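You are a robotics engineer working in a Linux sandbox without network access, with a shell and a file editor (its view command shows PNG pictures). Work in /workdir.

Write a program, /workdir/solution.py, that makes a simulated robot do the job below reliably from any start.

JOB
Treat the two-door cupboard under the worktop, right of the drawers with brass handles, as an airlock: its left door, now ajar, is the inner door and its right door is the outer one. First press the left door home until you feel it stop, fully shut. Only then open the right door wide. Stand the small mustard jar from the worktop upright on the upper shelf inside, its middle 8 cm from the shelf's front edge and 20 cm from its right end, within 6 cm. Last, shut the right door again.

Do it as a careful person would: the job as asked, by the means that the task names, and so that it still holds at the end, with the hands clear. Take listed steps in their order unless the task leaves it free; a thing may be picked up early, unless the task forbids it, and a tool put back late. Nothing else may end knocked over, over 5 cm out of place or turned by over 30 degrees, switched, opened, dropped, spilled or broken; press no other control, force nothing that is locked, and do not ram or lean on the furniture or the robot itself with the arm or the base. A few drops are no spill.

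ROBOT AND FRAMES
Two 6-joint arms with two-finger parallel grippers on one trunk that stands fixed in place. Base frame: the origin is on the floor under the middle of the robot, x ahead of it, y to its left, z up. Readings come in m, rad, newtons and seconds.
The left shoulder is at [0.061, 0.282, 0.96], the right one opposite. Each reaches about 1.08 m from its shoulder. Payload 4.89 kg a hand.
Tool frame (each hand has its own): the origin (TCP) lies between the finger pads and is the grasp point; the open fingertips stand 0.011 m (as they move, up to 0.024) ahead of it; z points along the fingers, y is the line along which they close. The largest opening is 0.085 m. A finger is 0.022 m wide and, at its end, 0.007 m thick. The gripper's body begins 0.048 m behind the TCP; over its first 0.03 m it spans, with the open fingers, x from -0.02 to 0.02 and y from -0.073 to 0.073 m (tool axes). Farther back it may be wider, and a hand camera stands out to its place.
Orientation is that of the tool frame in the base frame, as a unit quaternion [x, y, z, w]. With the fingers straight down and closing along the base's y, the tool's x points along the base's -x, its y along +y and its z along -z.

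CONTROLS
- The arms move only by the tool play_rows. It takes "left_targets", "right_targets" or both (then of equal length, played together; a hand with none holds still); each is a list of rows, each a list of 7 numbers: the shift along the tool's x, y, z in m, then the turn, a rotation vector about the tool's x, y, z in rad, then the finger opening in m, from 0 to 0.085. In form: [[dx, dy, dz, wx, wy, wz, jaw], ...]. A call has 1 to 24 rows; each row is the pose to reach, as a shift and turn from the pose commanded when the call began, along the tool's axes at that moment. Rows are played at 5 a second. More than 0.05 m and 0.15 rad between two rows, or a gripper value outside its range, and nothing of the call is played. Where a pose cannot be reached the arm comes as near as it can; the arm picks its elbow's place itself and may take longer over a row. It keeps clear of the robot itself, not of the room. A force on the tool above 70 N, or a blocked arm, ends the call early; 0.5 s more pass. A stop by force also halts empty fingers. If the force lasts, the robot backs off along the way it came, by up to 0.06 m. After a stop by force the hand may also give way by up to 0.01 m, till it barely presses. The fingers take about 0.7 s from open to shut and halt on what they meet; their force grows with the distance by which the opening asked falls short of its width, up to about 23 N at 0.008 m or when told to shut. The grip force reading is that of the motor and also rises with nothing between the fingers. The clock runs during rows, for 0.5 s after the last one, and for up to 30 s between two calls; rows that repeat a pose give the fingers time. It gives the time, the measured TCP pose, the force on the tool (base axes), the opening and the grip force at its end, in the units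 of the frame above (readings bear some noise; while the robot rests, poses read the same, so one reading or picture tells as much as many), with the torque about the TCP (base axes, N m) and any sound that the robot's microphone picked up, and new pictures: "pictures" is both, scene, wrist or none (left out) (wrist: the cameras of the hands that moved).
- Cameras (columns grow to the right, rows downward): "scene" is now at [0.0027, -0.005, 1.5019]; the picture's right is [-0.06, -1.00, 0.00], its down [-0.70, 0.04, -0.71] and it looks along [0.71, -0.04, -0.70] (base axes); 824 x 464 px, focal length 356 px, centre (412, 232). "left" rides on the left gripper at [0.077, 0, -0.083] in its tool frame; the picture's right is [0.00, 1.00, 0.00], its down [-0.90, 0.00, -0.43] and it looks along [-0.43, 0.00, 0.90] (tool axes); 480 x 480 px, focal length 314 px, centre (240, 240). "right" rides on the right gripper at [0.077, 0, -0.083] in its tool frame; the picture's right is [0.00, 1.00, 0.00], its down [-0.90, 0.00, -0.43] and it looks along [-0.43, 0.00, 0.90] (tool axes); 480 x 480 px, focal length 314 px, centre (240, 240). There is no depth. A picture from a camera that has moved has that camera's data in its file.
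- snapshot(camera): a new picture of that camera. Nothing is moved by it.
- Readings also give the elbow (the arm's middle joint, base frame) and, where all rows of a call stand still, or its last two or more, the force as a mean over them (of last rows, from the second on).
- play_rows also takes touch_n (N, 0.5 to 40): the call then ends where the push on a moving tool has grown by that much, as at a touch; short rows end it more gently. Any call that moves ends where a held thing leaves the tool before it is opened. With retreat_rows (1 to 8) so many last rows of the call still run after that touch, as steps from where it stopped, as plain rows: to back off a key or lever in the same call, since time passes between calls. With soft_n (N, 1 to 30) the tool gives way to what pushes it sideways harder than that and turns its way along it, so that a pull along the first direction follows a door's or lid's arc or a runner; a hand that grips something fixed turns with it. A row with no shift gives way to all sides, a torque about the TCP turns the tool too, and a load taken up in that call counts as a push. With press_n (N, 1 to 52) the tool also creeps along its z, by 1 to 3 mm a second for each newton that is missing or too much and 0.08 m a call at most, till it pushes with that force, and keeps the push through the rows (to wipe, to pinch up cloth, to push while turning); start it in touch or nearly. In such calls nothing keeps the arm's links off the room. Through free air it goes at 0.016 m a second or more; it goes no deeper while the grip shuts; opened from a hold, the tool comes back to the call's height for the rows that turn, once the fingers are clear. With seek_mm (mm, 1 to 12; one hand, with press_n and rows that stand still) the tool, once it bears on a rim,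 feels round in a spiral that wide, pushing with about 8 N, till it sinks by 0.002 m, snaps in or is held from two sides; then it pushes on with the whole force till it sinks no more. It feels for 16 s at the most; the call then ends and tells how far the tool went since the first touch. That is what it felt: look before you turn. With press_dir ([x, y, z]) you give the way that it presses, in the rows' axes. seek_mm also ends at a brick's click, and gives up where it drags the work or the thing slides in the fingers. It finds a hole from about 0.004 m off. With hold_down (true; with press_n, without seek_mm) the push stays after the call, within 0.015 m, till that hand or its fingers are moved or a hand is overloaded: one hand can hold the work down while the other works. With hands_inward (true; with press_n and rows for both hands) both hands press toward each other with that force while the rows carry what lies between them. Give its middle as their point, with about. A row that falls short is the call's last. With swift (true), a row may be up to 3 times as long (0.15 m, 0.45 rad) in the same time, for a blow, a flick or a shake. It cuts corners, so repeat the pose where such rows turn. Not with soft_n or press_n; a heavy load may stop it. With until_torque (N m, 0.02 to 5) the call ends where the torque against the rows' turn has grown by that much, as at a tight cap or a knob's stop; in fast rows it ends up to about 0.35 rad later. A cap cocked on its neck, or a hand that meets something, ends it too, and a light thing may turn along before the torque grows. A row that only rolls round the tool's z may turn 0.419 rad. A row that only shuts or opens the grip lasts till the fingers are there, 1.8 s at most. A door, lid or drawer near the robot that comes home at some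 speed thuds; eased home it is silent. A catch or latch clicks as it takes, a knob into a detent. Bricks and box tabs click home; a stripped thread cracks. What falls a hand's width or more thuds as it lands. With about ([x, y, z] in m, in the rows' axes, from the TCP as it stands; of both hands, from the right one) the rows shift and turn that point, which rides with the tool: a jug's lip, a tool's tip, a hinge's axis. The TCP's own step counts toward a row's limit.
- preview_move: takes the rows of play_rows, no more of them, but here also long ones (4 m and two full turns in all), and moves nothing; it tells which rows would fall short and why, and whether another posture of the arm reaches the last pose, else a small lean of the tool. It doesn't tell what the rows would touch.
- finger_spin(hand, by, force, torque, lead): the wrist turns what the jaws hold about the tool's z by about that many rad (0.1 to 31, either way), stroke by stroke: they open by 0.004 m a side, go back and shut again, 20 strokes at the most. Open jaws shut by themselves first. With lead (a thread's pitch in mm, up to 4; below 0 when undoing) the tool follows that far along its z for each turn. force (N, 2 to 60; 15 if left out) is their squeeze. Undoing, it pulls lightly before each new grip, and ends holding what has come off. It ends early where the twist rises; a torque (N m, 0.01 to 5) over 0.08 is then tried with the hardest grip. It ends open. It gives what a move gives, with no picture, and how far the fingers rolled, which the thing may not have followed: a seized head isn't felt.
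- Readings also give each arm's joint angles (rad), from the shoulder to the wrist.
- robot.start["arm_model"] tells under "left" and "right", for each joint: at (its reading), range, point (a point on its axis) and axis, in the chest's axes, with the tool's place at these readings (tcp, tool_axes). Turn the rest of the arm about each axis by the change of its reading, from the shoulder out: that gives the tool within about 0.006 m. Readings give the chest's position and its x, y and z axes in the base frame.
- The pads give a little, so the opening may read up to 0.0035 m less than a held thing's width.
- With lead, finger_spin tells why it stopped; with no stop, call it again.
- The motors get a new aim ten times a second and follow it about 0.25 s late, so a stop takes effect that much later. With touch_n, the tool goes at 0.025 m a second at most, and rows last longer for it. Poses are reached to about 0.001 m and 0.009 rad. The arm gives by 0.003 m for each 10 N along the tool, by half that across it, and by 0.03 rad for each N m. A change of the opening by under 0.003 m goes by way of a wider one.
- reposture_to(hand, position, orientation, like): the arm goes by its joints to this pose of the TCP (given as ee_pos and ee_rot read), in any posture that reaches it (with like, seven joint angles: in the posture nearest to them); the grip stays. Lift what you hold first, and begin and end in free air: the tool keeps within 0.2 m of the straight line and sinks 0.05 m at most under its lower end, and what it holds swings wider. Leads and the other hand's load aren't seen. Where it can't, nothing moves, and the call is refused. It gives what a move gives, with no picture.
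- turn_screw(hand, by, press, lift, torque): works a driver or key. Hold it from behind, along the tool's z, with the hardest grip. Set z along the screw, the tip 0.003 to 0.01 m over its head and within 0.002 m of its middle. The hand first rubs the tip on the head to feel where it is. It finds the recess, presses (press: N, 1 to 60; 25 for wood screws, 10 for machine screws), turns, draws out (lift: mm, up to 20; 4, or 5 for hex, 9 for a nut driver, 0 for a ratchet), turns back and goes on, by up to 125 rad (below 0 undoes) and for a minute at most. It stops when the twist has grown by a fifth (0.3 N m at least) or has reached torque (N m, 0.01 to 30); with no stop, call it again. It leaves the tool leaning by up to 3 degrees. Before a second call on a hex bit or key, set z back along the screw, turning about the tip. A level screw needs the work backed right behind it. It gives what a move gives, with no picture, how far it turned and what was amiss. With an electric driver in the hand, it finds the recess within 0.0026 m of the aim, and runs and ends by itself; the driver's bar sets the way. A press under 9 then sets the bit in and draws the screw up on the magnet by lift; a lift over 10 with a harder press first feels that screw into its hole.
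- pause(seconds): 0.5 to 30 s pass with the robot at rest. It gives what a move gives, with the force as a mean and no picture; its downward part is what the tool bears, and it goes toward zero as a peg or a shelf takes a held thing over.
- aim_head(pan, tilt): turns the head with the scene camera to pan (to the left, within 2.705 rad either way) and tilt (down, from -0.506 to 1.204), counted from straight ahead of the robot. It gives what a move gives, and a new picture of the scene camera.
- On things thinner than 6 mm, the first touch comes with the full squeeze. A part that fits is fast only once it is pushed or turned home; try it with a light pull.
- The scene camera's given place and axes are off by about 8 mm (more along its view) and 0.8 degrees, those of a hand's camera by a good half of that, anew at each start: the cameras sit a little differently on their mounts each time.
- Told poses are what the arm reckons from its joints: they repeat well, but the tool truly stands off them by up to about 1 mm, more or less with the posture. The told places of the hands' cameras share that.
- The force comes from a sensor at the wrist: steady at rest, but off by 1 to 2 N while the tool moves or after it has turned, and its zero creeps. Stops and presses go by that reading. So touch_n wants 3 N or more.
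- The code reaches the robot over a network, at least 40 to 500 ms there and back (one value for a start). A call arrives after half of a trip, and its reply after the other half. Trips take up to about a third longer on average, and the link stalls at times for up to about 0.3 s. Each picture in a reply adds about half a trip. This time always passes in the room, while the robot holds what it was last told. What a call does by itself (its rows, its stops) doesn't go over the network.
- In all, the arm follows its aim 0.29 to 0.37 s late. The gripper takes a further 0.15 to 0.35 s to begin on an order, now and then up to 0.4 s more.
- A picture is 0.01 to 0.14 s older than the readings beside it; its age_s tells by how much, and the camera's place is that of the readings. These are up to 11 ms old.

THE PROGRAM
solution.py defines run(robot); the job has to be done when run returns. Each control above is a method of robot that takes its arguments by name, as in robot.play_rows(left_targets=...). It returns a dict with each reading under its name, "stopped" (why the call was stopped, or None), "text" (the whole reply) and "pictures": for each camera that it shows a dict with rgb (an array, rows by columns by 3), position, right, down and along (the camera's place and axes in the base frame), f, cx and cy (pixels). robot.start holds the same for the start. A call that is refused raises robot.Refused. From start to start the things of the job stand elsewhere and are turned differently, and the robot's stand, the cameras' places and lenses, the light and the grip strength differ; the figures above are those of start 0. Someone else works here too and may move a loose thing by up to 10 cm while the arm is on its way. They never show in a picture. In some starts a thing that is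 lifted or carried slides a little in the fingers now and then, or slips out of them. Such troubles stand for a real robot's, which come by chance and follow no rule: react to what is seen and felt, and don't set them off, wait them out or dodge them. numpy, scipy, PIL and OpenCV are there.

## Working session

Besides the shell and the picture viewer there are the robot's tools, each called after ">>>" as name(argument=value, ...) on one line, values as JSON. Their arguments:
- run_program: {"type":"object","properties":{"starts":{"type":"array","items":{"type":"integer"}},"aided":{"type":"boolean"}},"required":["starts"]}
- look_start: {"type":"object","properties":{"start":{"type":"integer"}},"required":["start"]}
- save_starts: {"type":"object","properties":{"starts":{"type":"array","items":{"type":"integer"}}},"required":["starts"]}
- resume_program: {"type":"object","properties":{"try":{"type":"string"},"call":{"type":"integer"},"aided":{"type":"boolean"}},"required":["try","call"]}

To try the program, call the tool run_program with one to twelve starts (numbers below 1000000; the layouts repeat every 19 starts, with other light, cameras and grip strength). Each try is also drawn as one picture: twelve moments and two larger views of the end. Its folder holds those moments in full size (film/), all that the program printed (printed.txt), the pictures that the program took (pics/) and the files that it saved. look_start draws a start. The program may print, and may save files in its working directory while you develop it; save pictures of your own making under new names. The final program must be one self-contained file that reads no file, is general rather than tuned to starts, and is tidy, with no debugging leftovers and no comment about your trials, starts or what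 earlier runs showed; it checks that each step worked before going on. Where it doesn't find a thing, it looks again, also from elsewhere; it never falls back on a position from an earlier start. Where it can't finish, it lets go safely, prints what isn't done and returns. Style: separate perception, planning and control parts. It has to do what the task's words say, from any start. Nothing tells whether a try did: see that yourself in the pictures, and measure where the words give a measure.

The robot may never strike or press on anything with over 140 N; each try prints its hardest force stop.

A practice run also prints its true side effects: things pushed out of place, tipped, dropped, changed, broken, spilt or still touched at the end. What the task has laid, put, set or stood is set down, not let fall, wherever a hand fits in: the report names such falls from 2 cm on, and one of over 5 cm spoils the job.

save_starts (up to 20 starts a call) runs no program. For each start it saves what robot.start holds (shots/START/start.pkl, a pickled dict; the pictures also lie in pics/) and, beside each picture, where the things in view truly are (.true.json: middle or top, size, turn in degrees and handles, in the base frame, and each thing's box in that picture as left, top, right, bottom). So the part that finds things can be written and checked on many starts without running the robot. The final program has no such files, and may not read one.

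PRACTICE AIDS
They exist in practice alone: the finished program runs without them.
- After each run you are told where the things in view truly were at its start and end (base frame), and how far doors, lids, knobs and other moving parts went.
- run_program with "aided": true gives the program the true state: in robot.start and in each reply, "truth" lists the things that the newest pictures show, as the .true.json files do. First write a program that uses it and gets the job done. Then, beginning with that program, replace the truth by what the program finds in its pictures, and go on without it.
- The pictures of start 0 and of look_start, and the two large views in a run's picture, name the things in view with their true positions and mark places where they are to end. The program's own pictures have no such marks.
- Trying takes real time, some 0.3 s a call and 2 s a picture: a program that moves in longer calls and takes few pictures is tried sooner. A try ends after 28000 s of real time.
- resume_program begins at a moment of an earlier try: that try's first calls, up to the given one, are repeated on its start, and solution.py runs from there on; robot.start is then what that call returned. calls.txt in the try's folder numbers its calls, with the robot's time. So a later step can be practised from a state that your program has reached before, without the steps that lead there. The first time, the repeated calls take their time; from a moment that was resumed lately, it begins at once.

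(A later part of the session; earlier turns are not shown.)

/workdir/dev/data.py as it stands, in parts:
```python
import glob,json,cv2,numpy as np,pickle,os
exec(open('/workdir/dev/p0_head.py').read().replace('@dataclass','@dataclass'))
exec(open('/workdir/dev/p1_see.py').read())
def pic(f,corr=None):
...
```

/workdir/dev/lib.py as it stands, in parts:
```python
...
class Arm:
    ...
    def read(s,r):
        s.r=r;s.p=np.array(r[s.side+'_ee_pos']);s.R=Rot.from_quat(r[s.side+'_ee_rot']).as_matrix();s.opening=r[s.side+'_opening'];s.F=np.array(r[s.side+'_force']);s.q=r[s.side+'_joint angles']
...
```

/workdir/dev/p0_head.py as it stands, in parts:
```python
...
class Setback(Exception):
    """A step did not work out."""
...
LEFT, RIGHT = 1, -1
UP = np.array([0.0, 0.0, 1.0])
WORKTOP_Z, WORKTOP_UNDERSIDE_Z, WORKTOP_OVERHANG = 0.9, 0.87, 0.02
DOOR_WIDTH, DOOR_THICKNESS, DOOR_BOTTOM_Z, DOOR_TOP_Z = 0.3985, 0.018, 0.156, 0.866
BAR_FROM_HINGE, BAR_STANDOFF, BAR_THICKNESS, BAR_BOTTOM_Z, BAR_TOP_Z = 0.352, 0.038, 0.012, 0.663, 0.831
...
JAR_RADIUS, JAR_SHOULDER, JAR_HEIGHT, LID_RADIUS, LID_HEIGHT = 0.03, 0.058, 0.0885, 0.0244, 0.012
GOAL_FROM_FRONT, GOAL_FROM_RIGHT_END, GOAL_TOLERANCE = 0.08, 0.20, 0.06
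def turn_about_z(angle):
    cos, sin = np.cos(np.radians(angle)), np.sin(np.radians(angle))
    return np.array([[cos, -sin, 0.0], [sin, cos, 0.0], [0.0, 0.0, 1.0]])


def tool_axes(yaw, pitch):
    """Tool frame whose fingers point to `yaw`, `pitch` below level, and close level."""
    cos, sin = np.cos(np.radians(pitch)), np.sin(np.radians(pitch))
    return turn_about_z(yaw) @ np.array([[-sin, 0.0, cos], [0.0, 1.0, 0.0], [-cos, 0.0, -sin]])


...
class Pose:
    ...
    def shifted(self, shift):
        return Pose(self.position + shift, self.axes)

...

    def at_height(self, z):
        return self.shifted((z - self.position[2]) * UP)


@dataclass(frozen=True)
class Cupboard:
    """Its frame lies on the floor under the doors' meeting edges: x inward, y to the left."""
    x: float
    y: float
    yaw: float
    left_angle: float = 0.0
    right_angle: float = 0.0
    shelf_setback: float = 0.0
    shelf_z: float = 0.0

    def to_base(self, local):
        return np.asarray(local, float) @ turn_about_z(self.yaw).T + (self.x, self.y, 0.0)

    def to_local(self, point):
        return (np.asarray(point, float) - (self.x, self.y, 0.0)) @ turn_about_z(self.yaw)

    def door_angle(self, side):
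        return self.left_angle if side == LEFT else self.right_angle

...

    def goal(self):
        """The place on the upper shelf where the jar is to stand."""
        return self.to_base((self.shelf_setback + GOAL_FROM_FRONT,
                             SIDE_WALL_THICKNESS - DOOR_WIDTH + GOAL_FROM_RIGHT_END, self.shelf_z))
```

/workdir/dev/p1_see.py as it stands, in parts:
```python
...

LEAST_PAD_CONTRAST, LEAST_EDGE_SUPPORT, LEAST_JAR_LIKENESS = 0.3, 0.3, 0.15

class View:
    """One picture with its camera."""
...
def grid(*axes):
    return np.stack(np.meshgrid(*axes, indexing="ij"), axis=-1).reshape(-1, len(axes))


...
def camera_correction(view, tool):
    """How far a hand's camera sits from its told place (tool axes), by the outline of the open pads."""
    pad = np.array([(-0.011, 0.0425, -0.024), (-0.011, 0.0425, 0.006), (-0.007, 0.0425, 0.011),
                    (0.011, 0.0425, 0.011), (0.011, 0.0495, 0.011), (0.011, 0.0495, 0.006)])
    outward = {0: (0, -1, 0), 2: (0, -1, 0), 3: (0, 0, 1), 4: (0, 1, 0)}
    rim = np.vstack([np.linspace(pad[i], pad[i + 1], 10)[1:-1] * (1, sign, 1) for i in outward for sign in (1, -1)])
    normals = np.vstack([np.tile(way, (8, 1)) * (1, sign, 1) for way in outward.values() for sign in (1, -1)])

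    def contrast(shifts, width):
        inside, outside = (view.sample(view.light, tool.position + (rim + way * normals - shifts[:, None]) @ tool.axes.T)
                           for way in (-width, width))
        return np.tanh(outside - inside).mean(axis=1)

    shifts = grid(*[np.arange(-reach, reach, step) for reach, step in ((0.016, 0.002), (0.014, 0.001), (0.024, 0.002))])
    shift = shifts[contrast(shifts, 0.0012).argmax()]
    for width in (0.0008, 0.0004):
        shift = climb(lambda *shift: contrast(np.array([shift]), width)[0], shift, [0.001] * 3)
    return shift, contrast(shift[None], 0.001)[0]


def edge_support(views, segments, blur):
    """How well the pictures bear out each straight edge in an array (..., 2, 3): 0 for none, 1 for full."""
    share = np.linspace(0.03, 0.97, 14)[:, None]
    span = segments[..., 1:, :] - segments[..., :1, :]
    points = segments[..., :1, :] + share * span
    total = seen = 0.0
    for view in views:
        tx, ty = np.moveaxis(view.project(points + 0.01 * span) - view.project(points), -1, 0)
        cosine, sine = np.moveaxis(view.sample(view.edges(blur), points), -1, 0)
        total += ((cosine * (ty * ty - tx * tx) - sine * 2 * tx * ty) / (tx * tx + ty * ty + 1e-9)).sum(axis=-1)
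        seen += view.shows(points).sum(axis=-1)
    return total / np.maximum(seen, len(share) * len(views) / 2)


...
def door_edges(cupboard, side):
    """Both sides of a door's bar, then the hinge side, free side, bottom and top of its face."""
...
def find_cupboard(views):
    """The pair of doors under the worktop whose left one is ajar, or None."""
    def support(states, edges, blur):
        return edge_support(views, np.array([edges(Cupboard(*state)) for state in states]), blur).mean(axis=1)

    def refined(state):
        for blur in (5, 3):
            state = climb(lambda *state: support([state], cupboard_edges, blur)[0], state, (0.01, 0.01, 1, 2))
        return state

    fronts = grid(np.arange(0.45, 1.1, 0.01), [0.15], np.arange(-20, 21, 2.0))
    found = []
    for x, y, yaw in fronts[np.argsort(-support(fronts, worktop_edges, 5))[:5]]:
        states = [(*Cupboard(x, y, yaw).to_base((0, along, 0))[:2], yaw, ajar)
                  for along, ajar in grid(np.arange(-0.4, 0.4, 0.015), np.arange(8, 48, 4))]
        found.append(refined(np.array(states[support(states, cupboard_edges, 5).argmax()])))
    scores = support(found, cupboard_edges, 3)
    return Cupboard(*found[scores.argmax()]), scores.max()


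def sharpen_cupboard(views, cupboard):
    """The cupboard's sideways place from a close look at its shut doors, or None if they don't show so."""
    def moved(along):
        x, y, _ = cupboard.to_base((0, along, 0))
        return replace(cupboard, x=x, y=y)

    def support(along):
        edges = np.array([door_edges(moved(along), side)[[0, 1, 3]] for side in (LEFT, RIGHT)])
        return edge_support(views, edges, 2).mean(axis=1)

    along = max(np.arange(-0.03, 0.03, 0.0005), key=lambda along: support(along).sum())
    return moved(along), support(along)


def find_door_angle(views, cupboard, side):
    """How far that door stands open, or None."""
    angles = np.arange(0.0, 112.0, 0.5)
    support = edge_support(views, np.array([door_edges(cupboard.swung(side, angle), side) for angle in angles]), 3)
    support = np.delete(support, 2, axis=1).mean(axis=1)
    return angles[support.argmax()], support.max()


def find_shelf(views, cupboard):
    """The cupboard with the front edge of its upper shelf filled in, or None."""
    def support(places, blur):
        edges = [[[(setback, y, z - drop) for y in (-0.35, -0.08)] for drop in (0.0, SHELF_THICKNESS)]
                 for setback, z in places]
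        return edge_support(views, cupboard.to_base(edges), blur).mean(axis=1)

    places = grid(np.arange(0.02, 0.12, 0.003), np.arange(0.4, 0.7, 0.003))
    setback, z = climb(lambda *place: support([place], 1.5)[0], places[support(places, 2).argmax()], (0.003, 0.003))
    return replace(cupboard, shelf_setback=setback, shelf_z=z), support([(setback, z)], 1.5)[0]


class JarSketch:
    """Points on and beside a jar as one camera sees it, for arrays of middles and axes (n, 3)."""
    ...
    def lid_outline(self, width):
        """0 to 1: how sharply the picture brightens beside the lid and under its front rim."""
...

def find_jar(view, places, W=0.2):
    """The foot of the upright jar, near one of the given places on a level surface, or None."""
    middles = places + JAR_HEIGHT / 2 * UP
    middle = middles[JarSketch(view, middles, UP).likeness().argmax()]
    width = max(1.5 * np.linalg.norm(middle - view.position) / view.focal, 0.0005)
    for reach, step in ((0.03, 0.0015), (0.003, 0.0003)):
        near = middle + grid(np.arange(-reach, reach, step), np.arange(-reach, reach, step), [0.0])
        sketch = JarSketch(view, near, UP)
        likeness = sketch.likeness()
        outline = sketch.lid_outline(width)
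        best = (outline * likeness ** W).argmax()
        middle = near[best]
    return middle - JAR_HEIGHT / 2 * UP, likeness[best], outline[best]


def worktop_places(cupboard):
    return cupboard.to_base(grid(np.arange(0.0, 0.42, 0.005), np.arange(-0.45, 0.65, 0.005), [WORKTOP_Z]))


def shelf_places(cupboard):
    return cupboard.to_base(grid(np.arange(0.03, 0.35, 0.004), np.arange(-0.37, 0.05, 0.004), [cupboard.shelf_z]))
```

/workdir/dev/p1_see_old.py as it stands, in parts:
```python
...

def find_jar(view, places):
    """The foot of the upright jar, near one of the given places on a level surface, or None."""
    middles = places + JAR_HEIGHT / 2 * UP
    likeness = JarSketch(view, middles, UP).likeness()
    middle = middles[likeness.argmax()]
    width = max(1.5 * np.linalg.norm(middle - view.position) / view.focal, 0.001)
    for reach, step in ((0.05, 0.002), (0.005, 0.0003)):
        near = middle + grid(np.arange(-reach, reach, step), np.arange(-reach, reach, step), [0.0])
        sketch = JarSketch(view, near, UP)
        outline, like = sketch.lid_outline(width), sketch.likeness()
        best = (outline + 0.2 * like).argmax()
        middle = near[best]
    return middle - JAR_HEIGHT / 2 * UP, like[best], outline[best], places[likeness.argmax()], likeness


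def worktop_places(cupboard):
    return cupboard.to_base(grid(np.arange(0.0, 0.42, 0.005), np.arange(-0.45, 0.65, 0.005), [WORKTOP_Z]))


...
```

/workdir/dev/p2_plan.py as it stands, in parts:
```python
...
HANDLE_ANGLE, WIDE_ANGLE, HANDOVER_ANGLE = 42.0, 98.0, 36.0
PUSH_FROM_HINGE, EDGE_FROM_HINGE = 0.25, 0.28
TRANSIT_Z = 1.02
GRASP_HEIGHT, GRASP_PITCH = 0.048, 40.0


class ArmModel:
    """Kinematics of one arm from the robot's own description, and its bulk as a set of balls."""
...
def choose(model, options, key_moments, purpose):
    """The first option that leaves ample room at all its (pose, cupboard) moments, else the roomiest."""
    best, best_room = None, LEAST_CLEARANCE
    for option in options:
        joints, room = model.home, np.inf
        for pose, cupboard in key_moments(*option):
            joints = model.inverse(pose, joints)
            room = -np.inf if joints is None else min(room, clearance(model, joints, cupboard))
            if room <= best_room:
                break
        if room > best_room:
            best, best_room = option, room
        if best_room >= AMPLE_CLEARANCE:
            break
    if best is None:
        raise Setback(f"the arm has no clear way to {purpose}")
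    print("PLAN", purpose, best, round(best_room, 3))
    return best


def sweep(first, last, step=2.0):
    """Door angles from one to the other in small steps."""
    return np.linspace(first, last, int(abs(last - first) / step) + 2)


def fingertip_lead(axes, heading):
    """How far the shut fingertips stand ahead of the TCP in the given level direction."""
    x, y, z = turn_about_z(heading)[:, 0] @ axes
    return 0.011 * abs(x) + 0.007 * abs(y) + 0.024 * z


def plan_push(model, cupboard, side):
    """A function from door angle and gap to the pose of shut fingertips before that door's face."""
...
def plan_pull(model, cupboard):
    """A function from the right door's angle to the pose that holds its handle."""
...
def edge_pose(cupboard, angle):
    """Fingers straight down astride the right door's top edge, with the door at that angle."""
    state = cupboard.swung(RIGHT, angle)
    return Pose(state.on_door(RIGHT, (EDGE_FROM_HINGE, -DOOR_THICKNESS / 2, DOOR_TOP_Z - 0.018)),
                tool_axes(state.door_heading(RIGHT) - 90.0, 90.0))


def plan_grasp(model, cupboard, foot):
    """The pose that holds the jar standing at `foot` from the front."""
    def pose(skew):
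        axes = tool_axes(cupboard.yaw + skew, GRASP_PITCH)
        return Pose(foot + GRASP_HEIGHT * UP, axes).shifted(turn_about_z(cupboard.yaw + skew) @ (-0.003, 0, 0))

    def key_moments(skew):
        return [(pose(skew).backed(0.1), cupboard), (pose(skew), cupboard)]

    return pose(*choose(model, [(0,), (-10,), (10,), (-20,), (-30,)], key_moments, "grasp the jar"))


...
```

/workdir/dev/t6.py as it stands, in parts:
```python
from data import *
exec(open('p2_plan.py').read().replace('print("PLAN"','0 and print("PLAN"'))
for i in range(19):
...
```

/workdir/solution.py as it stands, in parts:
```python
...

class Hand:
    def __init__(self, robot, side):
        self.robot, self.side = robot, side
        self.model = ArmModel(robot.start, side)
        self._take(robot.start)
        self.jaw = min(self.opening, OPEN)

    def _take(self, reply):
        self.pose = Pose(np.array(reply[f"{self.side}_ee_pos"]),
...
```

```bash
cd /workdir/dev && python - <<'EOF'
s=open('p1_see.py').read()
s=s.replace("LEAST_PAD_CONTRAST, LEAST_EDGE_SUPPORT, LEAST_JAR_LIKENESS = 0.3, 0.3, 0.15",
"LEAST_PAD_CONTRAST, LEAST_EDGE_SUPPORT, LEAST_JAR_LIKENESS, LEAST_LID_OUTLINE = 0.3, 0.3, 0.2, 0.2")
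s=s.replace('''    """How far a hand's camera sits from its told place (tool axes), by the outline of the open pads."""''',
'''    """How far a hand's camera sits from its told place (tool axes) by the open pads' outline, or None."""''')
s=s.replace("    return shift, contrast(shift[None], 0.001)[0]\n","    return shift if sure('pads', contrast(shift[None], 0.001)[0]) >= LEAST_PAD_CONTRAST else None\n")
s=s.replace("    return Cupboard(*found[scores.argmax()]), scores.max()\n","    return Cupboard(*found[scores.argmax()]) if sure('cupboard', scores.max()) >= LEAST_EDGE_SUPPORT else None\n")
s=s.replace("    return moved(along), support(along)\n","    return moved(along) if sure('doors', support(along).min()) >= LEAST_EDGE_SUPPORT else None\n")
a=s.index('def find_door_angle');b=s.index('def find_shelf')
s=s[:a]+'''def find_door_angle(views, cupboard, side):
    """The angle at which that door best fits the pictures."""
    angles = np.arange(0.0, 112.0, 0.5)
    edges = np.array([np.delete(door_edges(cupboard.swung(side, angle), side), 2, axis=0) for angle in angles])
    return sure('angle', angles[edge_support(views, edges, 3).mean(axis=1).argmax()])


'''+s[b:]
s=s.replace("    return replace(cupboard, shelf_setback=setback, shelf_z=z), support([(setback, z)], 1.5)[0]\n",
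"""    if sure('shelf', support([(setback, z)], 1.5)[0]) < LEAST_EDGE_SUPPORT:
        return None
    return replace(cupboard, shelf_setback=setback, shelf_z=z)
""")
a=s.index('def find_jar');b=s.index('def worktop_places')
s=s[:a]+'''def find_jar(view, places):
    """The foot of the upright jar, near one of the given places on a level surface, or None."""
    middles = places + JAR_HEIGHT / 2 * UP
    middle = middles[JarSketch(view, middles, UP).likeness().argmax()]
    width = max(1.5 * np.linalg.norm(middle - view.position) / view.focal, 0.0005)
    for reach, step in ((0.03, 0.0015), (0.003, 0.0003)):
        near = middle + grid(np.arange(-reach, reach, step), np.arange(-reach, reach, step), [0.0])
        sketch = JarSketch(view, near, UP)
        likeness, outline = sketch.likeness(), sketch.lid_outline(width)
        best = (outline * likeness ** 0.2).argmax()
        middle = near[best]
    sure('jar', (middle.round(4), likeness[best].round(2), outline[best].round(2)))
    if likeness[best] < LEAST_JAR_LIKENESS or outline[best] < LEAST_LID_OUTLINE:
        return None
    return middle - JAR_HEIGHT / 2 * UP


'''+s[b:]
s+='''

def places_around(foot):
    return foot + grid(np.arange(-0.13, 0.13, 0.003), np.arange(-0.13, 0.13, 0.003), [0.0])
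'''
open('p1_see.py','w').write(s)

s=open('p0_head.py').read()
s=s.replace('''    """Its frame lies on the floor under the doors' meeting edges: x inward, y to the left."""''',
'''    """Its frame lies on the floor under the doors' meeting edges: x inward, y to the left.

    Until it has been seen, the shelf is taken to be halfway up, just behind the doors.
    """''')
s=s.replace("shelf_setback: float = 0.0\n    shelf_z: float = 0.0","shelf_setback: float = 2 * DOOR_THICKNESS\n    shelf_z: float = (DOOR_BOTTOM_Z + DOOR_TOP_Z) / 2")
s=s.replace('''    def goal(self):''','''    def at_depth(self, pose, depth):
        """The pose moved squarely in or out, to that far behind the doors' faces."""
        return pose.shifted((depth - self.to_local(pose.position)[0]) * turn_about_z(self.yaw)[:, 0])

    def goal(self):''')
open('p0_head.py','w').write(s)

s=open('p2_plan.py').read()
s=s.replace('''    print("PLAN", purpose, best, round(best_room, 3))\n''','''    sure('plan', (purpose, best, round(best_room, 3)))\n''')
s=s.replace('''TRANSIT_Z = 1.02
GRASP_HEIGHT, GRASP_PITCH = 0.048, 40.0
''','''TRANSIT_Z, TRANSIT_DEPTH = 1.02, -0.11
GRASP_HEIGHT, GRASP_PITCH, GRASP_RUN_UP, CARRY_LIFT = 0.048, 40.0, 0.09, 0.045
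''')
a=s.index('def plan_grasp')
s=s[:a]+'''def plan_close_look(model, cupboard, foot):
    """A pose from which the hand's camera looks steeply down on the jar at `foot`."""
    def pose(back, height, pitch):
        return Pose(foot + turn_about_z(cupboard.yaw) @ (-back, 0.0, height), tool_axes(cupboard.yaw, pitch))

    options = [(0.1, 0.17, 68), (0.12, 0.15, 58), (0.13, 0.13, 50), (0.12, 0.11, 40)]
    return pose(*choose(model, options, lambda *option: [(pose(*option), cupboard)], "look at the jar"))


def holding_pose(cupboard, foot, skew):
    """Fingers round the body of the jar at `foot`, from the front."""
    heading = cupboard.yaw + skew
    return Pose(foot + turn_about_z(heading) @ (-0.003, 0.0, GRASP_HEIGHT), tool_axes(heading, GRASP_PITCH))


def plan_grasp(model, cupboard, foot):
    def key_moments(skew):
        grasp = holding_pose(cupboard, foot, skew)
        return [(pose, cupboard) for pose in (grasp.backed(GRASP_RUN_UP), grasp, grasp.shifted(CARRY_LIFT * UP))]

    options = [(skew,) for skew in (0, -10, 10, -20, -30)]
    return holding_pose(cupboard, foot, *choose(model, options, key_moments, "grasp the jar"))


def plan_shelving(model, cupboard):
    """The poses before the opening, over the goal and on it; a far goal is met a little short."""
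    def poses(short, skew):
        down = holding_pose(cupboard, cupboard.goal() - short * turn_about_z(cupboard.yaw)[:, 0], skew)
        over = down.shifted(CARRY_LIFT * UP)
        return cupboard.at_depth(over, TRANSIT_DEPTH), over, down

    def key_moments(*option):
        before, over, down = poses(*option)
        return [(pose, cupboard) for pose in (before.at_height(TRANSIT_Z), before.at_height(0.8), before,
                                              over, down, down.shifted(-0.008 * UP))]

    options = product((0.0, 0.01, 0.02, 0.03), (10, 5, 0, -5, -10))
    return poses(*choose(model, options, key_moments, "reach the shelf"))


def way_out(cupboard, pose):
    """From wherever the hand works: out from under the worktop, then up."""
    if pose.position[2] < WORKTOP_Z and cupboard.to_local(pose.position)[0] > TRANSIT_DEPTH:
        pose = cupboard.at_depth(pose, TRANSIT_DEPTH)
    return pose, pose.at_height(max(pose.position[2], TRANSIT_Z))
'''
open('p2_plan.py','w').write(s)
EOF
cat > p3_ctrl.py <<'EOF'


# --------------------------------------------------------------------------------------
# Control: one hand's moves, grips and pictures.
# --------------------------------------------------------------------------------------

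OPEN, SHUT = 0.085, 0.0
ROWS_PER_CALL, TURN_PER_ROW = 24, 0.11


def snapshot(robot, camera, correction=0.0):
    return View(robot.snapshot(camera=camera)["pictures"][camera], correction)


class Hand:
    def __init__(self, robot, side):
        self.robot, self.side = robot, side
        self.model = ArmModel(robot.start, side)
        self.camera_shift = None
        self._take(robot.start)
        self.jaw = min(self.opening, OPEN)

    def _take(self, reply):
        self.pose = Pose(np.array(reply[f"{self.side}_ee_pos"]),
                         Rotation.from_quat(reply[f"{self.side}_ee_rot"]).as_matrix())
        self.opening = reply[f"{self.side}_opening"]
        self.stopped = reply.get("stopped")

    def _play(self, poses, **feel):
        here = self.pose
        rows = [[*(here.axes.T @ (pose.position - here.position)).tolist(),
                 *Rotation.from_matrix(here.axes.T @ pose.axes).as_rotvec().tolist(), self.jaw] for pose in poses]
        self._take(self.robot.play_rows(**{f"{self.side}_targets": rows}, **feel))

    def move(self, way, step=0.04, **feel):
        """Goes through the poses in straight lines. Tells whether it got through unstopped."""
        poses, last = [], self.pose
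        for pose in way:
            shift = pose.position - last.position
            turn = Rotation.from_matrix(last.axes.T @ pose.axes).as_rotvec()
            count = int(max(np.linalg.norm(shift) / step, np.linalg.norm(turn) / TURN_PER_ROW)) + 1
            poses += [Pose(last.position + share * shift, last.axes @ Rotation.from_rotvec(share * turn).as_matrix())
                      for share in np.arange(1, count + 1) / count]
            last = pose
        for first in range(0, len(poses), ROWS_PER_CALL):
            self._play(poses[first:first + ROWS_PER_CALL], **feel)
            if self.stopped:
                return False
        return True

    def distance_to(self, pose):
        return np.linalg.norm(pose.position - self.pose.position)

    def travel(self, *way, jaw=None, step=0.04):
        """A move through free air, which has to arrive."""
        self.jaw = self.jaw if jaw is None else jaw
        if not self.move(way, step) or self.distance_to(way[-1]) > 0.015:
            raise Setback(f"the {self.side} hand did not arrive ({self.stopped or 'out of reach'})")

    def feel_towards(self, *way, force):
        """A slow move that ends at a touch. Tells whether it was stopped."""
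        return not self.move(way, step=0.02, touch_n=force)

    def set_jaw(self, jaw, **feel):
        """Opens or shuts the fingers on the spot."""
        self.jaw = jaw
        self._play([self.pose] * (6 if feel else 1), **feel)

    def holds(self, width, tolerance=0.004):
        return self.jaw == SHUT and abs(self.opening - width) < tolerance

    def look(self):
        """A picture from the hand's camera, whose place is corrected once it has seen its open pads."""
        picture = self.robot.snapshot(camera=self.side)["pictures"][self.side]
        if self.camera_shift is None and self.opening > OPEN - 0.001:
            self.camera_shift = camera_correction(View(picture), self.pose)
        return View(picture, 0.0 if self.camera_shift is None else self.pose.axes @ self.camera_shift)
EOF
cat > p4_job.py <<'EOF'


# --------------------------------------------------------------------------------------
# The job: its steps in their order, each one checked, and tried again after a setback.
# --------------------------------------------------------------------------------------

REST = {"left": Pose(np.array([0.44, 0.48, 1.12]), tool_axes(-20, 65)),
        "right": Pose(np.array([0.44, -0.27, 1.12]), tool_axes(30, 65))}
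VIEWPOINTS = ((0.15, 0.8, (0.0, 0.0, 0.0)), (0.3, 0.7, (0.08, -0.12, 0.04)), (0.0, 0.9, (0.08, 0.1, 0.04)))
SHUT_ANGLE_SEEN, SHUT_DEPTH_FELT = 5.0, 0.02


class Job:
    def __init__(self, robot):
        self.robot = robot
        self.left, self.right = Hand(robot, "left"), Hand(robot, "right")
        self.cupboard = None
        self.jar_taken_from = None

    # Looking round

    def overviews(self, *hands):
        """Pictures from the head and these hands, each time from another place."""
        for pan, tilt, shift in VIEWPOINTS:
            for hand in hands:
                hand.travel(REST[hand.side].shifted(shift), jaw=OPEN)
            self.robot.aim_head(pan=pan, tilt=tilt)
            yield [View(self.robot.snapshot(camera="scene")["pictures"]["scene"])] + [hand.look() for hand in hands]

    def survey(self):
        for views in self.overviews(self.left, self.right):
            self.cupboard = find_cupboard(views)
            if self.cupboard is not None:
                return
        raise Setback("no pair of doors with the left one ajar is in sight")

    def review_door(self, side):
        """Takes the door's angle from new pictures."""
        angle = find_door_angle(next(self.overviews(self.left, self.right)), self.cupboard, side)
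        self.cupboard = self.cupboard.swung(side, angle if angle > SHUT_ANGLE_SEEN else 0.0)

    # Doors

    def press_home(self, hand, side):
        """Pushes the door shut with the fingertips until they feel it stop."""
        cupboard = self.cupboard
        pose = plan_push(hand.model, cupboard, side)
        ready = pose(cupboard.door_angle(side), gap=0.04)
        hand.travel(ready.at_height(TRANSIT_Z), ready, jaw=SHUT)
        stopped = hand.feel_towards(*map(pose, sweep(cupboard.door_angle(side), 0.0, 5)), pose(0.0, gap=-0.03), force=12)
        depth = cupboard.to_local(hand.pose.position)[0] + fingertip_lead(hand.pose.axes, cupboard.yaw)
        self.withdraw(hand, backing=0.07)
        if not stopped or abs(sure('depth', depth)) > SHUT_DEPTH_FELT:
            self.review_door(side)
            raise Setback("the door was not felt to stop at its frame")
        x, y, _ = cupboard.to_base((depth, 0.0, 0.0))
        self.cupboard = replace(cupboard.swung(side, 0.0), x=x, y=y)

    def shut_left_door(self):
        self.press_home(self.left, LEFT)
        self.left.travel(REST["left"], jaw=OPEN)
        for sideways in (-0.02, -0.09):
            spot = Pose(self.cupboard.to_base((-0.2, sideways, WORKTOP_Z)), tool_axes(self.cupboard.yaw + 10, 55))
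            self.right.travel(spot, jaw=OPEN)
            sharpened = sharpen_cupboard([self.right.look()], self.cupboard)
            if sharpened is not None:
                self.cupboard = sharpened
                return
        self.review_door(LEFT)
        raise Setback("the doors are not seen to be shut")

    def pull_handle(self):
        """Opens the right door by its handle, far enough to be taken by its top edge."""
        hand, angle = self.right, self.cupboard.right_angle
        pose = plan_pull(hand.model, self.cupboard)
        hand.travel(pose(angle).backed(0.1), pose(angle).backed(0.04), jaw=0.055)
        hand.feel_towards(pose(angle), force=8)
        hand.set_jaw(SHUT, soft_n=4)
        if hand.holds(BAR_THICKNESS):
            hand.move([pose(step) for step in sweep(angle, HANDLE_ANGLE)], soft_n=8)
        pulled = hand.holds(BAR_THICKNESS) and hand.distance_to(pose(HANDLE_ANGLE)) < 0.03
        hand.set_jaw(0.05)
        self.withdraw(hand, backing=0.06)
        if not pulled:
            self.review_door(RIGHT)
            raise Setback("the door did not come along with its handle")
        self.cupboard = self.cupboard.swung(RIGHT, HANDLE_ANGLE)

    def swing_by_edge(self, target):
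        """Guides the right door by its top edge to that angle; a pinch at the end shows that it came."""
        hand, angle = self.right, self.cupboard.right_angle
        astride = edge_pose(self.cupboard, angle)
        hand.travel(astride.at_height(TRANSIT_Z), astride.shifted(0.05 * UP), jaw=OPEN)
        swung = False
        if not hand.feel_towards(astride, force=6):
            hand.set_jaw(0.03)
            hand.move([edge_pose(self.cupboard, step) for step in sweep(angle, target, 3)], soft_n=10)
            hand.set_jaw(SHUT, soft_n=4)
            swung = hand.holds(DOOR_THICKNESS) and hand.distance_to(edge_pose(self.cupboard, target)) < 0.03
            hand.set_jaw(0.05)
        self.withdraw(hand)
        if not swung:
            self.review_door(RIGHT)
            raise Setback("the door did not come along with its top edge")
        self.cupboard = self.cupboard.swung(RIGHT, target)

    def open_right_door(self):
        if self.cupboard.right_angle < HANDOVER_ANGLE:
            self.pull_handle()
        self.swing_by_edge(WIDE_ANGLE)

    def shut_right_door(self):
        if self.cupboard.right_angle > HANDLE_ANGLE:
            self.swing_by_edge(HANDOVER_ANGLE)
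        self.press_home(self.right, RIGHT)
        self.review_door(RIGHT)
        if self.cupboard.right_angle:
            raise Setback("the door is not seen to be shut")

    # The shelf and the jar

    def measure_shelf(self):
        hand, cupboard = self.left, self.cupboard
        before, _, _ = plan_shelving(hand.model, cupboard)
        hand.travel(before.at_height(TRANSIT_Z), jaw=OPEN)
        views, seen = [], None
        for z, pitch in ((0.82, 68), (0.62, 40), (0.72, 50)):
            hand.travel(Pose(before.at_height(z).position, tool_axes(before.heading() if z < 0.8 else cupboard.yaw - 5, pitch)))
            views.append(hand.look())
            seen = find_shelf(views, cupboard) if len(views) > 1 else None
            if seen is not None:
                break
        hand.travel(before.at_height(TRANSIT_Z))
        if seen is None:
            raise Setback("its front edge is not in sight")
        self.cupboard = seen

    def jar_on_worktop(self):
        """The jar's foot: sighted from afar, then confirmed from close by."""
        for views in self.overviews(self.left):
            for view in views:
                sighting = find_jar(view, worktop_places(self.cupboard))
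                foot = None if sighting is None else self.look_closely(sighting)
                if foot is not None:
                    return foot
        raise Setback("the jar is not seen standing anywhere")

    def look_closely(self, foot):
        """The jar's foot as seen from just above it, following it if it has been moved; or None."""
        for _ in range(3):
            aim = foot
            self.left.travel(plan_close_look(self.left.model, self.cupboard, aim), jaw=OPEN)
            foot = find_jar(self.left.look(), places_around(aim))
            if foot is None or np.linalg.norm(foot - aim) < 0.03:
                break
        return foot

    def pick_up(self, foot):
        hand = self.left
        grasp = plan_grasp(hand.model, self.cupboard, foot)
        hand.travel(grasp.backed(GRASP_RUN_UP), jaw=OPEN)
        seen = find_jar(hand.look(), places_around(foot))
        if seen is None or abs((seen - foot) @ grasp.axes[:, 1]) > 0.007 or np.linalg.norm(seen - foot) > 0.02:
            raise Setback("the jar is no longer where it was seen")
        if hand.feel_towards(grasp, force=5):
            raise Setback("the fingers met something on their way round the jar")
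        hand.set_jaw(SHUT)
        self.jar_taken_from = grasp
        self.carry(grasp.shifted(CARRY_LIFT * UP), step=0.02)

    def carry(self, *way, step=0.03):
        if self.left.holds(2 * JAR_RADIUS - 0.001):
            self.left.travel(*way, step=step)
        if not self.left.holds(2 * JAR_RADIUS - 0.001):
            raise Setback("the jar is not held by its body")

    def set_down(self):
        """Lowers the held jar until it is felt to stand, and lets go."""
        hand = self.left
        if not hand.feel_towards(hand.pose.shifted(-(CARRY_LIFT + 0.03) * UP), force=4):
            raise Setback("the jar was not felt to come down on anything")
        hand.set_jaw(OPEN)

    def shelve_jar(self):
        hand, cupboard = self.left, self.cupboard
        before, over, down = plan_shelving(hand.model, cupboard)
        self.pick_up(self.jar_on_worktop())
        lifted = hand.pose
        brink = cupboard.at_depth(lifted, JAR_RADIUS)
        outside = before.at_height(lifted.position[2])
        self.carry(brink, cupboard.at_depth(outside, JAR_RADIUS))
        hand.travel(outside, before, over)
        self.set_down()
        hand.travel(down.backed(GRASP_RUN_UP), step=0.02)
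        foot = find_jar(hand.look(), shelf_places(cupboard))
        self.withdraw(hand)
        hand.travel(REST["left"])
        if foot is None or np.linalg.norm(foot - cupboard.goal()) > GOAL_TOLERANCE:
            raise Setback("the jar is not seen standing at its place")

    # Getting clear

    def withdraw(self, hand, backing=0.0):
        backed = hand.pose.backed(backing)
        hand.travel(backed, *way_out(self.cupboard, backed))

    def let_go(self):
        """After a setback: puts down what is held and takes both hands out of the furniture."""
        if self.cupboard is None:
            return
        if self.left.jaw == SHUT and self.left.opening > LID_RADIUS:
            self.set_down()
        for hand in (self.left, self.right):
            if hand.pose.position[2] < TRANSIT_Z - 0.01:
                hand.set_jaw(OPEN)
                self.withdraw(hand, backing=GRASP_RUN_UP)


def run(robot):
    job = Job(robot)
    steps = [("find the cupboard", job.survey, 1),
             ("press the left door home", job.shut_left_door, 3),
             ("open the right door wide", job.open_right_door, 3),
             ("find the upper shelf", job.measure_shelf, 2),
             ("stand the jar on the shelf", job.shelve_jar, 6),
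             ("shut the right door", job.shut_right_door, 3)]
    for done, (name, step, tries) in enumerate(steps):
        for _ in range(tries):
            try:
                step()
                break
            except (Setback, robot.Refused) as setback:
                print(f"Trying to {name}: {setback}.")
                job.let_go()
        else:
            print("Not done:", "; ".join(name for name, _, _ in steps[done:]) + ".")
            return
    print("Done: the jar stands on the upper shelf and both doors are shut.")
EOF
python - <<'EOF'
s=open('/workdir/dev/p0_head.py').read()
s=s.replace('''    def at_height(self, z):
        return self.shifted((z - self.position[2]) * UP)
''','''    def at_height(self, z):
        return self.shifted((z - self.position[2]) * UP)

    def heading(self):
        return np.degrees(np.arctan2(-self.axes[0, 1], self.axes[1, 1]))
''')
open('/workdir/dev/p0_head.py','w').write(s)
s=open('/workdir/dev/p3_ctrl.py').read()
a=s.index('def snapshot');b=s.index('class Hand')
open('/workdir/dev/p3_ctrl.py','w').write(s[:a]+s[b:])
EOF
cat > p5_dev.py <<'EOF'


import builtins
def log(*a):
    with open('log.txt','a') as f: builtins.print(*a,file=f)
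def print(*a):
    log('PRINT',*a); builtins.print(*[str(x)[:160] for x in a])
def sure(what,value):
    log('    #',what,value); return value
_take0=Hand._take
def _take1(self,r):
    _take0(self,r)
    log('  ',self.side[0],r.get('time'),self.pose.position.round(4),'F',r[self.side+'_force'],'o',self.opening,'g',r[self.side+'_grasp_force'],r.get('heard',''),(self.stopped or '')[:130])
Hand._take=_take1
for _n in ('survey','shut_left_door','open_right_door','measure_shelf','shelve_jar','shut_right_door','let_go'):
    def _w(f,n):
        def g(self,*a,**k):
            log('STEP',n,self.cupboard); return f(self,*a,**k)
        return g
    setattr(Job,_n,_w(getattr(Job,_n),_n))
EOF
cat > build.sh <<'EOF'
cd /workdir/dev && cat p0_head.py p1_see.py p2_plan.py p3_ctrl.py p4_job.py p5_dev.py > ../solution.py && python -m py_compile ../solution.py && (python -m pyflakes ../solution.py 2>/dev/null; true)
EOF
sh build.sh
```

```text
(no output)
```

>>> run_program(starts=[19,27,34])

```text
start 19: the program ran to its end; ended at 153 s after 66 calls; force stops 0; side effects: none; picture: runs/007_start19/film.png
truly, at the start (base frame, m): left crockery cupboard door middle [0.725, 0.358, 0.511], turned to 20.0 degrees (shut 0.0, open 108.0); right crockery cupboard door middle [0.794, -0.049, 0.511], turned to 0.0 degrees (shut 0.0, open 108.0); mustard jar middle [1.015, 0.189, 0.943], turned -92.0 degrees; lid middle [1.015, 0.189, 0.983], turned -92.0 degrees
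truly, at the end (base frame, m): left crockery cupboard door middle [0.794, 0.349, 0.511], turned to -0.0 degrees (shut 0.0, open 108.0); right crockery cupboard door middle [0.794, -0.049, 0.511], turned to -0.0 degrees (shut 0.0, open 108.0)
truly, parts that move: left crockery cupboard door turns from 0 (shut) to 108 (open) degrees: 20 at the start, -0 to 20 on the way, -0 at the end; right crockery cupboard door turns from 0 (shut) to 108 (open) degrees: 0 at the start, 0 to 98 on the way, -0 at the end; kitchen scale tare button slides from 0 (shut) to 2 (open) mm: -0 at the start, -0 to -0 on the way, -0 at the end
Done: the jar stands on the upper shelf and both doors are shut.

start 27: the program ran to its end; ended at 164 s after 66 calls; force stops 0; side effects: none; picture: runs/007_start27/film.png
truly, at the start (base frame, m): left crockery cupboard door middle [0.775, 0.358, 0.511], turned to 20.0 degrees (shut 0.0, open 108.0); right crockery cupboard door middle [0.844, -0.049, 0.511], turned to 0.0 degrees (shut 0.0, open 108.0); mustard jar middle [1.062, 0.275, 0.943], turned 119.0 degrees; top crockery cupboard shelf top [1.132, 0.15, 0.52], turned -90.0 degrees
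truly, at the end (base frame, m): left crockery cupboard door middle [0.844, 0.349, 0.511], turned to -0.0 degrees (shut 0.0, open 108.0); right crockery cupboard door middle [0.844, -0.049, 0.511], turned to -0.0 degrees (shut 0.0, open 108.0)
truly, parts that move: left crockery cupboard door turns from 0 (shut) to 108 (open) degrees: 20 at the start, -0 to 20 on the way, -0 at the end; right crockery cupboard door turns from 0 (shut) to 108 (open) degrees: 0 at the start, 0 to 97 on the way, -0 at the end; kitchen scale tare button slides from 0 (shut) to 2 (open) mm: -0 at the start, -0 to -0 on the way, -0 at the end
Done: the jar stands on the upper shelf and both doors are shut.

start 34: the program ran to its end; ended at 157 s after 66 calls; force stops 0; side effects: none; picture: runs/007_start34/film.png
truly, at the start (base frame, m): left crockery cupboard door middle [0.575, 0.458, 0.511], turned to 20.0 degrees (shut 0.0, open 108.0); right crockery cupboard door middle [0.644, 0.051, 0.511], turned to 0.0 degrees (shut 0.0, open 108.0); mustard jar middle [0.793, 0.303, 0.943], turned 93.0 degrees; lid middle [0.793, 0.303, 0.983], turned 93.0 degrees; wire hook hanger middle [0.748, -0.25, 0.945], turned -90.0 degrees; radish sprout middle [0.781, -0.31, 0.967], turned -68.0 degrees; cress sprig middle [0.789, -0.332, 0.966], turned 171.0 degrees; cress leaf middle [0.81, -0.309, 0.953], turned -4.0 degrees; cress leaf middle [0.752, -0.352, 0.953], turned -53.0 degrees; lettuce leaf middle [0.782, -0.351, 0.967], turned 70.0 degrees; cress sprig middle [0.816, -0.328, 0.954], turned -47.0 degrees; pak choi leaf middle [0.743, -0.389, 0.957], turned 76.0 degrees; cress sprig middle [0.762, -0.373, 0.949], turned -80.0 degrees; cress sprig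 middle [0.802, -0.362, 0.986], turned -74.0 degrees; cress sprig middle [0.781, -0.379, 0.96], turned -90.0 degrees; radish sprout middle [0.824, -0.321, 0.957], turned -46.0 degrees
truly, at the end (base frame, m): left crockery cupboard door middle [0.644, 0.449, 0.511], turned to -0.0 degrees (shut 0.0, open 108.0); right crockery cupboard door middle [0.644, 0.051, 0.511], turned to -0.0 degrees (shut 0.0, open 108.0); wire hook hanger middle [0.748, -0.25, 0.945], turned -90.0 degrees; pak choi leaf middle [0.743, -0.389, 0.957], turned 76.0 degrees; cress leaf middle [0.752, -0.352, 0.953], turned -53.0 degrees; radish sprout middle [0.754, -0.396, 0.972], turned -169.0 degrees; pak choi leaf middle [0.753, -0.411, 0.965], turned -164.0 degrees; cress sprig middle [0.762, -0.373, 0.949], turned -80.0 degrees; cress sprig middle [0.773, -0.4, 0.982], turned 50.0 degrees; lettuce leaf middle [0.782, -0.351, 0.967], turned 70.0 degrees; radish sprout middle [0.781, -0.31, 0.967], turned -68.0 degrees; cress leaf middle [0.768, -0.39, 0.957], turned -144.0 degrees; cress leaf middle [0.776, -0.339, 0.943], turned -116.0 degrees; cress sprig middle [0.789, -0.332, 0.966], turned 171.0 degrees; cress sprig middle [0.781, -0.379, 0.96], turned -90.0 degrees; cress leaf middle [0.775, -0.418, 0.98], turned -160.0 degrees
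truly, parts that move: left crockery cupboard door turns from 0 (shut) to 108 (open) degrees: 20 at the start, -0 to 20 on the way, -0 at the end; right crockery cupboard door turns from 0 (shut) to 108 (open) degrees: 0 at the start, 0 to 97.7 on the way, -0 at the end
Done: the jar stands on the upper shelf and both doors are shut.
```

```bash
cd /workdir && cut -c1-200 runs/007_start19/log.txt; ls runs/007_start19/film
```

```text
   l 0.0 [0.6259 0.347  1.1398] F [0.0, 0.0, 0.0] o 0.0851 g 0.1  
   r 0.0 [ 0.5203 -0.208   1.1984] F [0.0, 0.0, 0.0] o 0.0851 g 0.1  
STEP survey None
   l 1.9 [0.4403 0.48   1.1198] F [-0.4, 0.2, 0.4] o 0.0851 g 0.1  
   r 4.1 [ 0.4396 -0.27    1.1199] F [0.5, 0.8, -0.2] o 0.0851 g 0.0  
    # pads 0.62010515
    # pads 0.5751456
    # cupboard 0.41115652948572756
STEP shut_left_door Cupboard(x=np.float64(0.7775568254685824), y=np.float64(0.15627393612665758), yaw=np.float64(0.009000155429867762), left_angle=np.float64(19.06346823472684), right_angle=0.0, shelf
    # plan ('push the door', (0.75, 42, 0), np.float64(0.049))
   l 11.7 [0.6339 0.3395 0.7504] F [-1.2, 0.4, 0.3] o 0.0 g 36.0  
   l 18.0 [0.7597 0.3043 0.7505] F [-1.0, 0.4, -0.9] o 0.0 g 33.7 click stopped in row 13 (left hand): the force on the tool changed by as much as was asked; the commanded pose now lies on the row's l
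   l 20.7 [0.6669 0.3042 1.0199] F [0.5, 0.0, 0.2] o 0.0 g 35.3  
    # depth 0.007376290503396773
   l 23.1 [0.4409 0.4791 1.12  ] F [1.2, 0.6, -0.9] o 0.0851 g 0.1  
   r 26.4 [0.5857 0.1369 0.9009] F [0.0, 0.7, -0.6] o 0.0851 g 0.0  
    # doors 0.5329282499523572
STEP open_right_door Cupboard(x=np.float64(0.7849341369162158), y=np.float64(0.14977509489185906), yaw=np.float64(0.009000155429867762), left_angle=0.0, right_angle=0.0, shelf_setback=0.036, shelf_z=0
    # plan ('pull the handle', (0.748, 42, 0), np.float64(0.018))
   r 28.6 [0.7176 0.1041 0.7741] F [0.1, -0.4, -0.9] o 0.0553 g 0.0  
   r 30.9 [0.7471 0.1027 0.7483] F [-0.1, 0.2, -0.3] o 0.0553 g 0.0  
   r 33.6 [0.7469 0.1039 0.7482] F [0.0, 2.8, 0.6] o 0.0115 g 44.1  
   r 38.9 [ 0.5208 -0.012   0.7483] F [0.2, 3.1, 1.9] o 0.0115 g 43.4  
   r 40.4 [ 0.5208 -0.0133  0.7472] F [1.3, 1.1, -0.8] o 0.05 g 0.0  
   r 42.9 [ 0.4879 -0.0418  1.0206] F [1.1, 0.9, -0.7] o 0.05 g 0.1  
   r 47.7 [ 0.6043 -0.0341  0.897 ] F [0.1, -0.6, 0.8] o 0.0851 g 0.1  
   r 50.4 [ 0.6046 -0.0343  0.8489] F [-0.1, 0.1, 0.1] o 0.0851 g 0.1  
   r 52.3 [ 0.6045 -0.0343  0.8488] F [0.1, -0.1, 0.2] o 0.0295 g 0.1  
   r 57.0 [ 0.5055 -0.2784  0.847 ] F [0.6, 1.4, -0.3] o 0.0295 g 0.1  
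   r 59.7 [ 0.5054 -0.2783  0.8472] F [0.4, 0.6, -0.1] o 0.018 g 43.5  
   r 61.0 [ 0.5054 -0.2783  0.8472] F [0.1, 0.0, 0.0] o 0.0497 g 0.0  
   r 63.1 [ 0.5056 -0.2788  1.0194] F [0.1, 0.0, -0.1] o 0.0497 g 0.1  
STEP measure_shelf Cupboard(x=np.float64(0.7849341369162158), y=np.float64(0.14977509489185906), yaw=np.float64(0.009000155429867762), left_angle=0.0, right_angle=98.0, shelf_setback=0.036, shelf_z=0.
    # plan ('reach the shelf', (0.0, 10), np.float64(0.045))
   l 67.0 [ 0.6719 -0.0311  1.0193] F [-0.4, -0.1, -0.8] o 0.0851 g 0.0  
   l 68.8 [ 0.6752 -0.03    0.8192] F [2.3, 0.4, -1.0] o 0.0851 g 0.1  
   l 70.6 [ 0.6744 -0.0305  0.6209] F [0.8, -1.0, 0.2] o 0.0851 g 0.0  
    # shelf 0.5320518327975166
   l 73.5 [ 0.6753 -0.0309  1.0199] F [1.1, -0.5, -0.8] o 0.0851 g 0.1  
STEP shelve_jar Cupboard(x=np.float64(0.7849341369162158), y=np.float64(0.14977509489185906), yaw=np.float64(0.009000155429867762), left_angle=0.0, right_angle=98.0, shelf_setback=np.float64(0.0297755
    # plan ('reach the shelf', (0.0, 10), np.float64(0.049))
   l 77.2 [0.4387 0.4791 1.12  ] F [1.6, 0.4, -0.8] o 0.0851 g 0.0  
    # jar (array([0.9921, 0.1948, 0.9442]), np.float32(0.5), np.float32(0.65))
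    # plan ('look at the jar', (0.1, 0.17, 68), np.float64(0.21))
   l 82.3 [0.8916 0.1955 1.0686] F [1.3, -0.1, -0.5] o 0.0851 g 0.1  
    # jar (array([1.0118, 0.1893, 0.9442]), np.float32(0.56), np.float32(0.5))
    # plan ('grasp the jar', (0,), np.float64(0.063))
   l 84.2 [0.9406 0.1889 1.0065] F [0.4, -0.5, -0.3] o 0.0851 g 0.1  
    # jar (array([1.0069, 0.1874, 0.9442]), np.float32(0.41), np.float32(0.45))
   l 88.7 [1.0083 0.1894 0.9475] F [0.3, 1.1, -0.5] o 0.0851 g 0.1  
   l 90.8 [1.0083 0.1894 0.9477] F [0.1, 1.1, -0.4] o 0.0596 g 43.8  
   l 92.3 [1.0093 0.1897 0.9931] F [0.5, 0.6, -4.3] o 0.0596 g 43.3  
   l 96.0 [ 0.8154 -0.0312  0.9927] F [0.1, 0.2, -3.9] o 0.0596 g 43.7  
   l 100.8 [ 0.8908 -0.0303  0.6106] F [0.6, 0.2, -3.4] o 0.0596 g 43.6  
   l 103.6 [ 0.8905 -0.031   0.568 ] F [-0.2, -0.6, -1.5] o 0.0596 g 43.6  stopped in row 3 (left hand): the force on the tool changed by as much as was asked; the commanded pose now lies on the row's
   l 105.1 [ 0.8906 -0.0309  0.5681] F [-0.7, 0.0, 0.2] o 0.0851 g 0.0  
   l 106.8 [ 0.8238 -0.0418  0.6238] F [0.5, 0.4, -0.1] o 0.0851 g 0.0  
    # jar (array([ 0.9115, -0.0271,  0.5623]), np.float32(0.47), np.float32(0.31))
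   l 110.7 [ 0.6757 -0.042   1.0198] F [-0.3, -0.8, -0.2] o 0.0851 g 0.0  
   l 114.4 [0.4392 0.4788 1.1189] F [1.5, 0.8, 0.0] o 0.0851 g 0.1  
STEP shut_right_door Cupboard(x=np.float64(0.7849341369162158), y=np.float64(0.14977509489185906), yaw=np.float64(0.009000155429867762), left_angle=0.0, right_angle=98.0, shelf_setback=np.float64(0.02
   r 116.1 [ 0.5062 -0.279   0.8974] F [0.2, 0.1, -0.2] o 0.0851 g 0.1  
   r 118.8 [ 0.507  -0.2789  0.8481] F [0.0, -0.1, 0.0] o 0.0851 g 0.0  
   r 120.4 [ 0.507  -0.2789  0.8482] F [0.0, -0.1, 0.1] o 0.0295 g 0.1  
   r 125.5 [ 0.6277 -0.0168  0.8479] F [-1.1, -1.2, 0.1] o 0.0295 g 0.1  
   r 128.0 [ 0.6277 -0.0167  0.8479] F [0.1, -0.1, 0.0] o 0.018 g 43.7  
   r 129.3 [ 0.6277 -0.0168  0.8479] F [0.4, -0.1, -0.1] o 0.0497 g 0.0  
   r 131.4 [ 0.6278 -0.0175  1.0199] F [0.4, -0.2, -0.3] o 0.0497 g 0.0  
    # plan ('push the door', (0.75, 42, 0), np.float64(0.049))
   r 136.8 [ 0.5859 -0.0838  0.7497] F [1.6, 2.2, -1.7] o 0.0 g 30.9  
   r 145.7 [0.7596 0.0018 0.751 ] F [-1.9, -1.4, -0.2] o 0.0 g 31.1 click stopped in row 11 (right hand): the force on the tool changed by as much as was asked; the commanded pose now lies on the row'
   r 148.2 [0.6749 0.0016 1.0192] F [-0.7, -1.2, 0.7] o 0.0 g 31.0  
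    # depth -0.00013252927648569127
   l 149.1 [0.4404 0.4799 1.1202] F [0.8, 0.0, -0.2] o 0.0851 g 0.1  
   r 151.8 [ 0.439  -0.2683  1.1192] F [-0.3, 0.0, 0.6] o 0.0851 g 0.0  
    # angle 0.5
PRINT Done: the jar stands on the upper shelf and both doors are shut.
00_0s.png
01_5s.png
02_23s.png
03_34s.png
04_57s.png
05_69s.png
06_78s.png
07_91s.png
08_111s.png
09_125s.png
10_153s.png
11_153s.png
```

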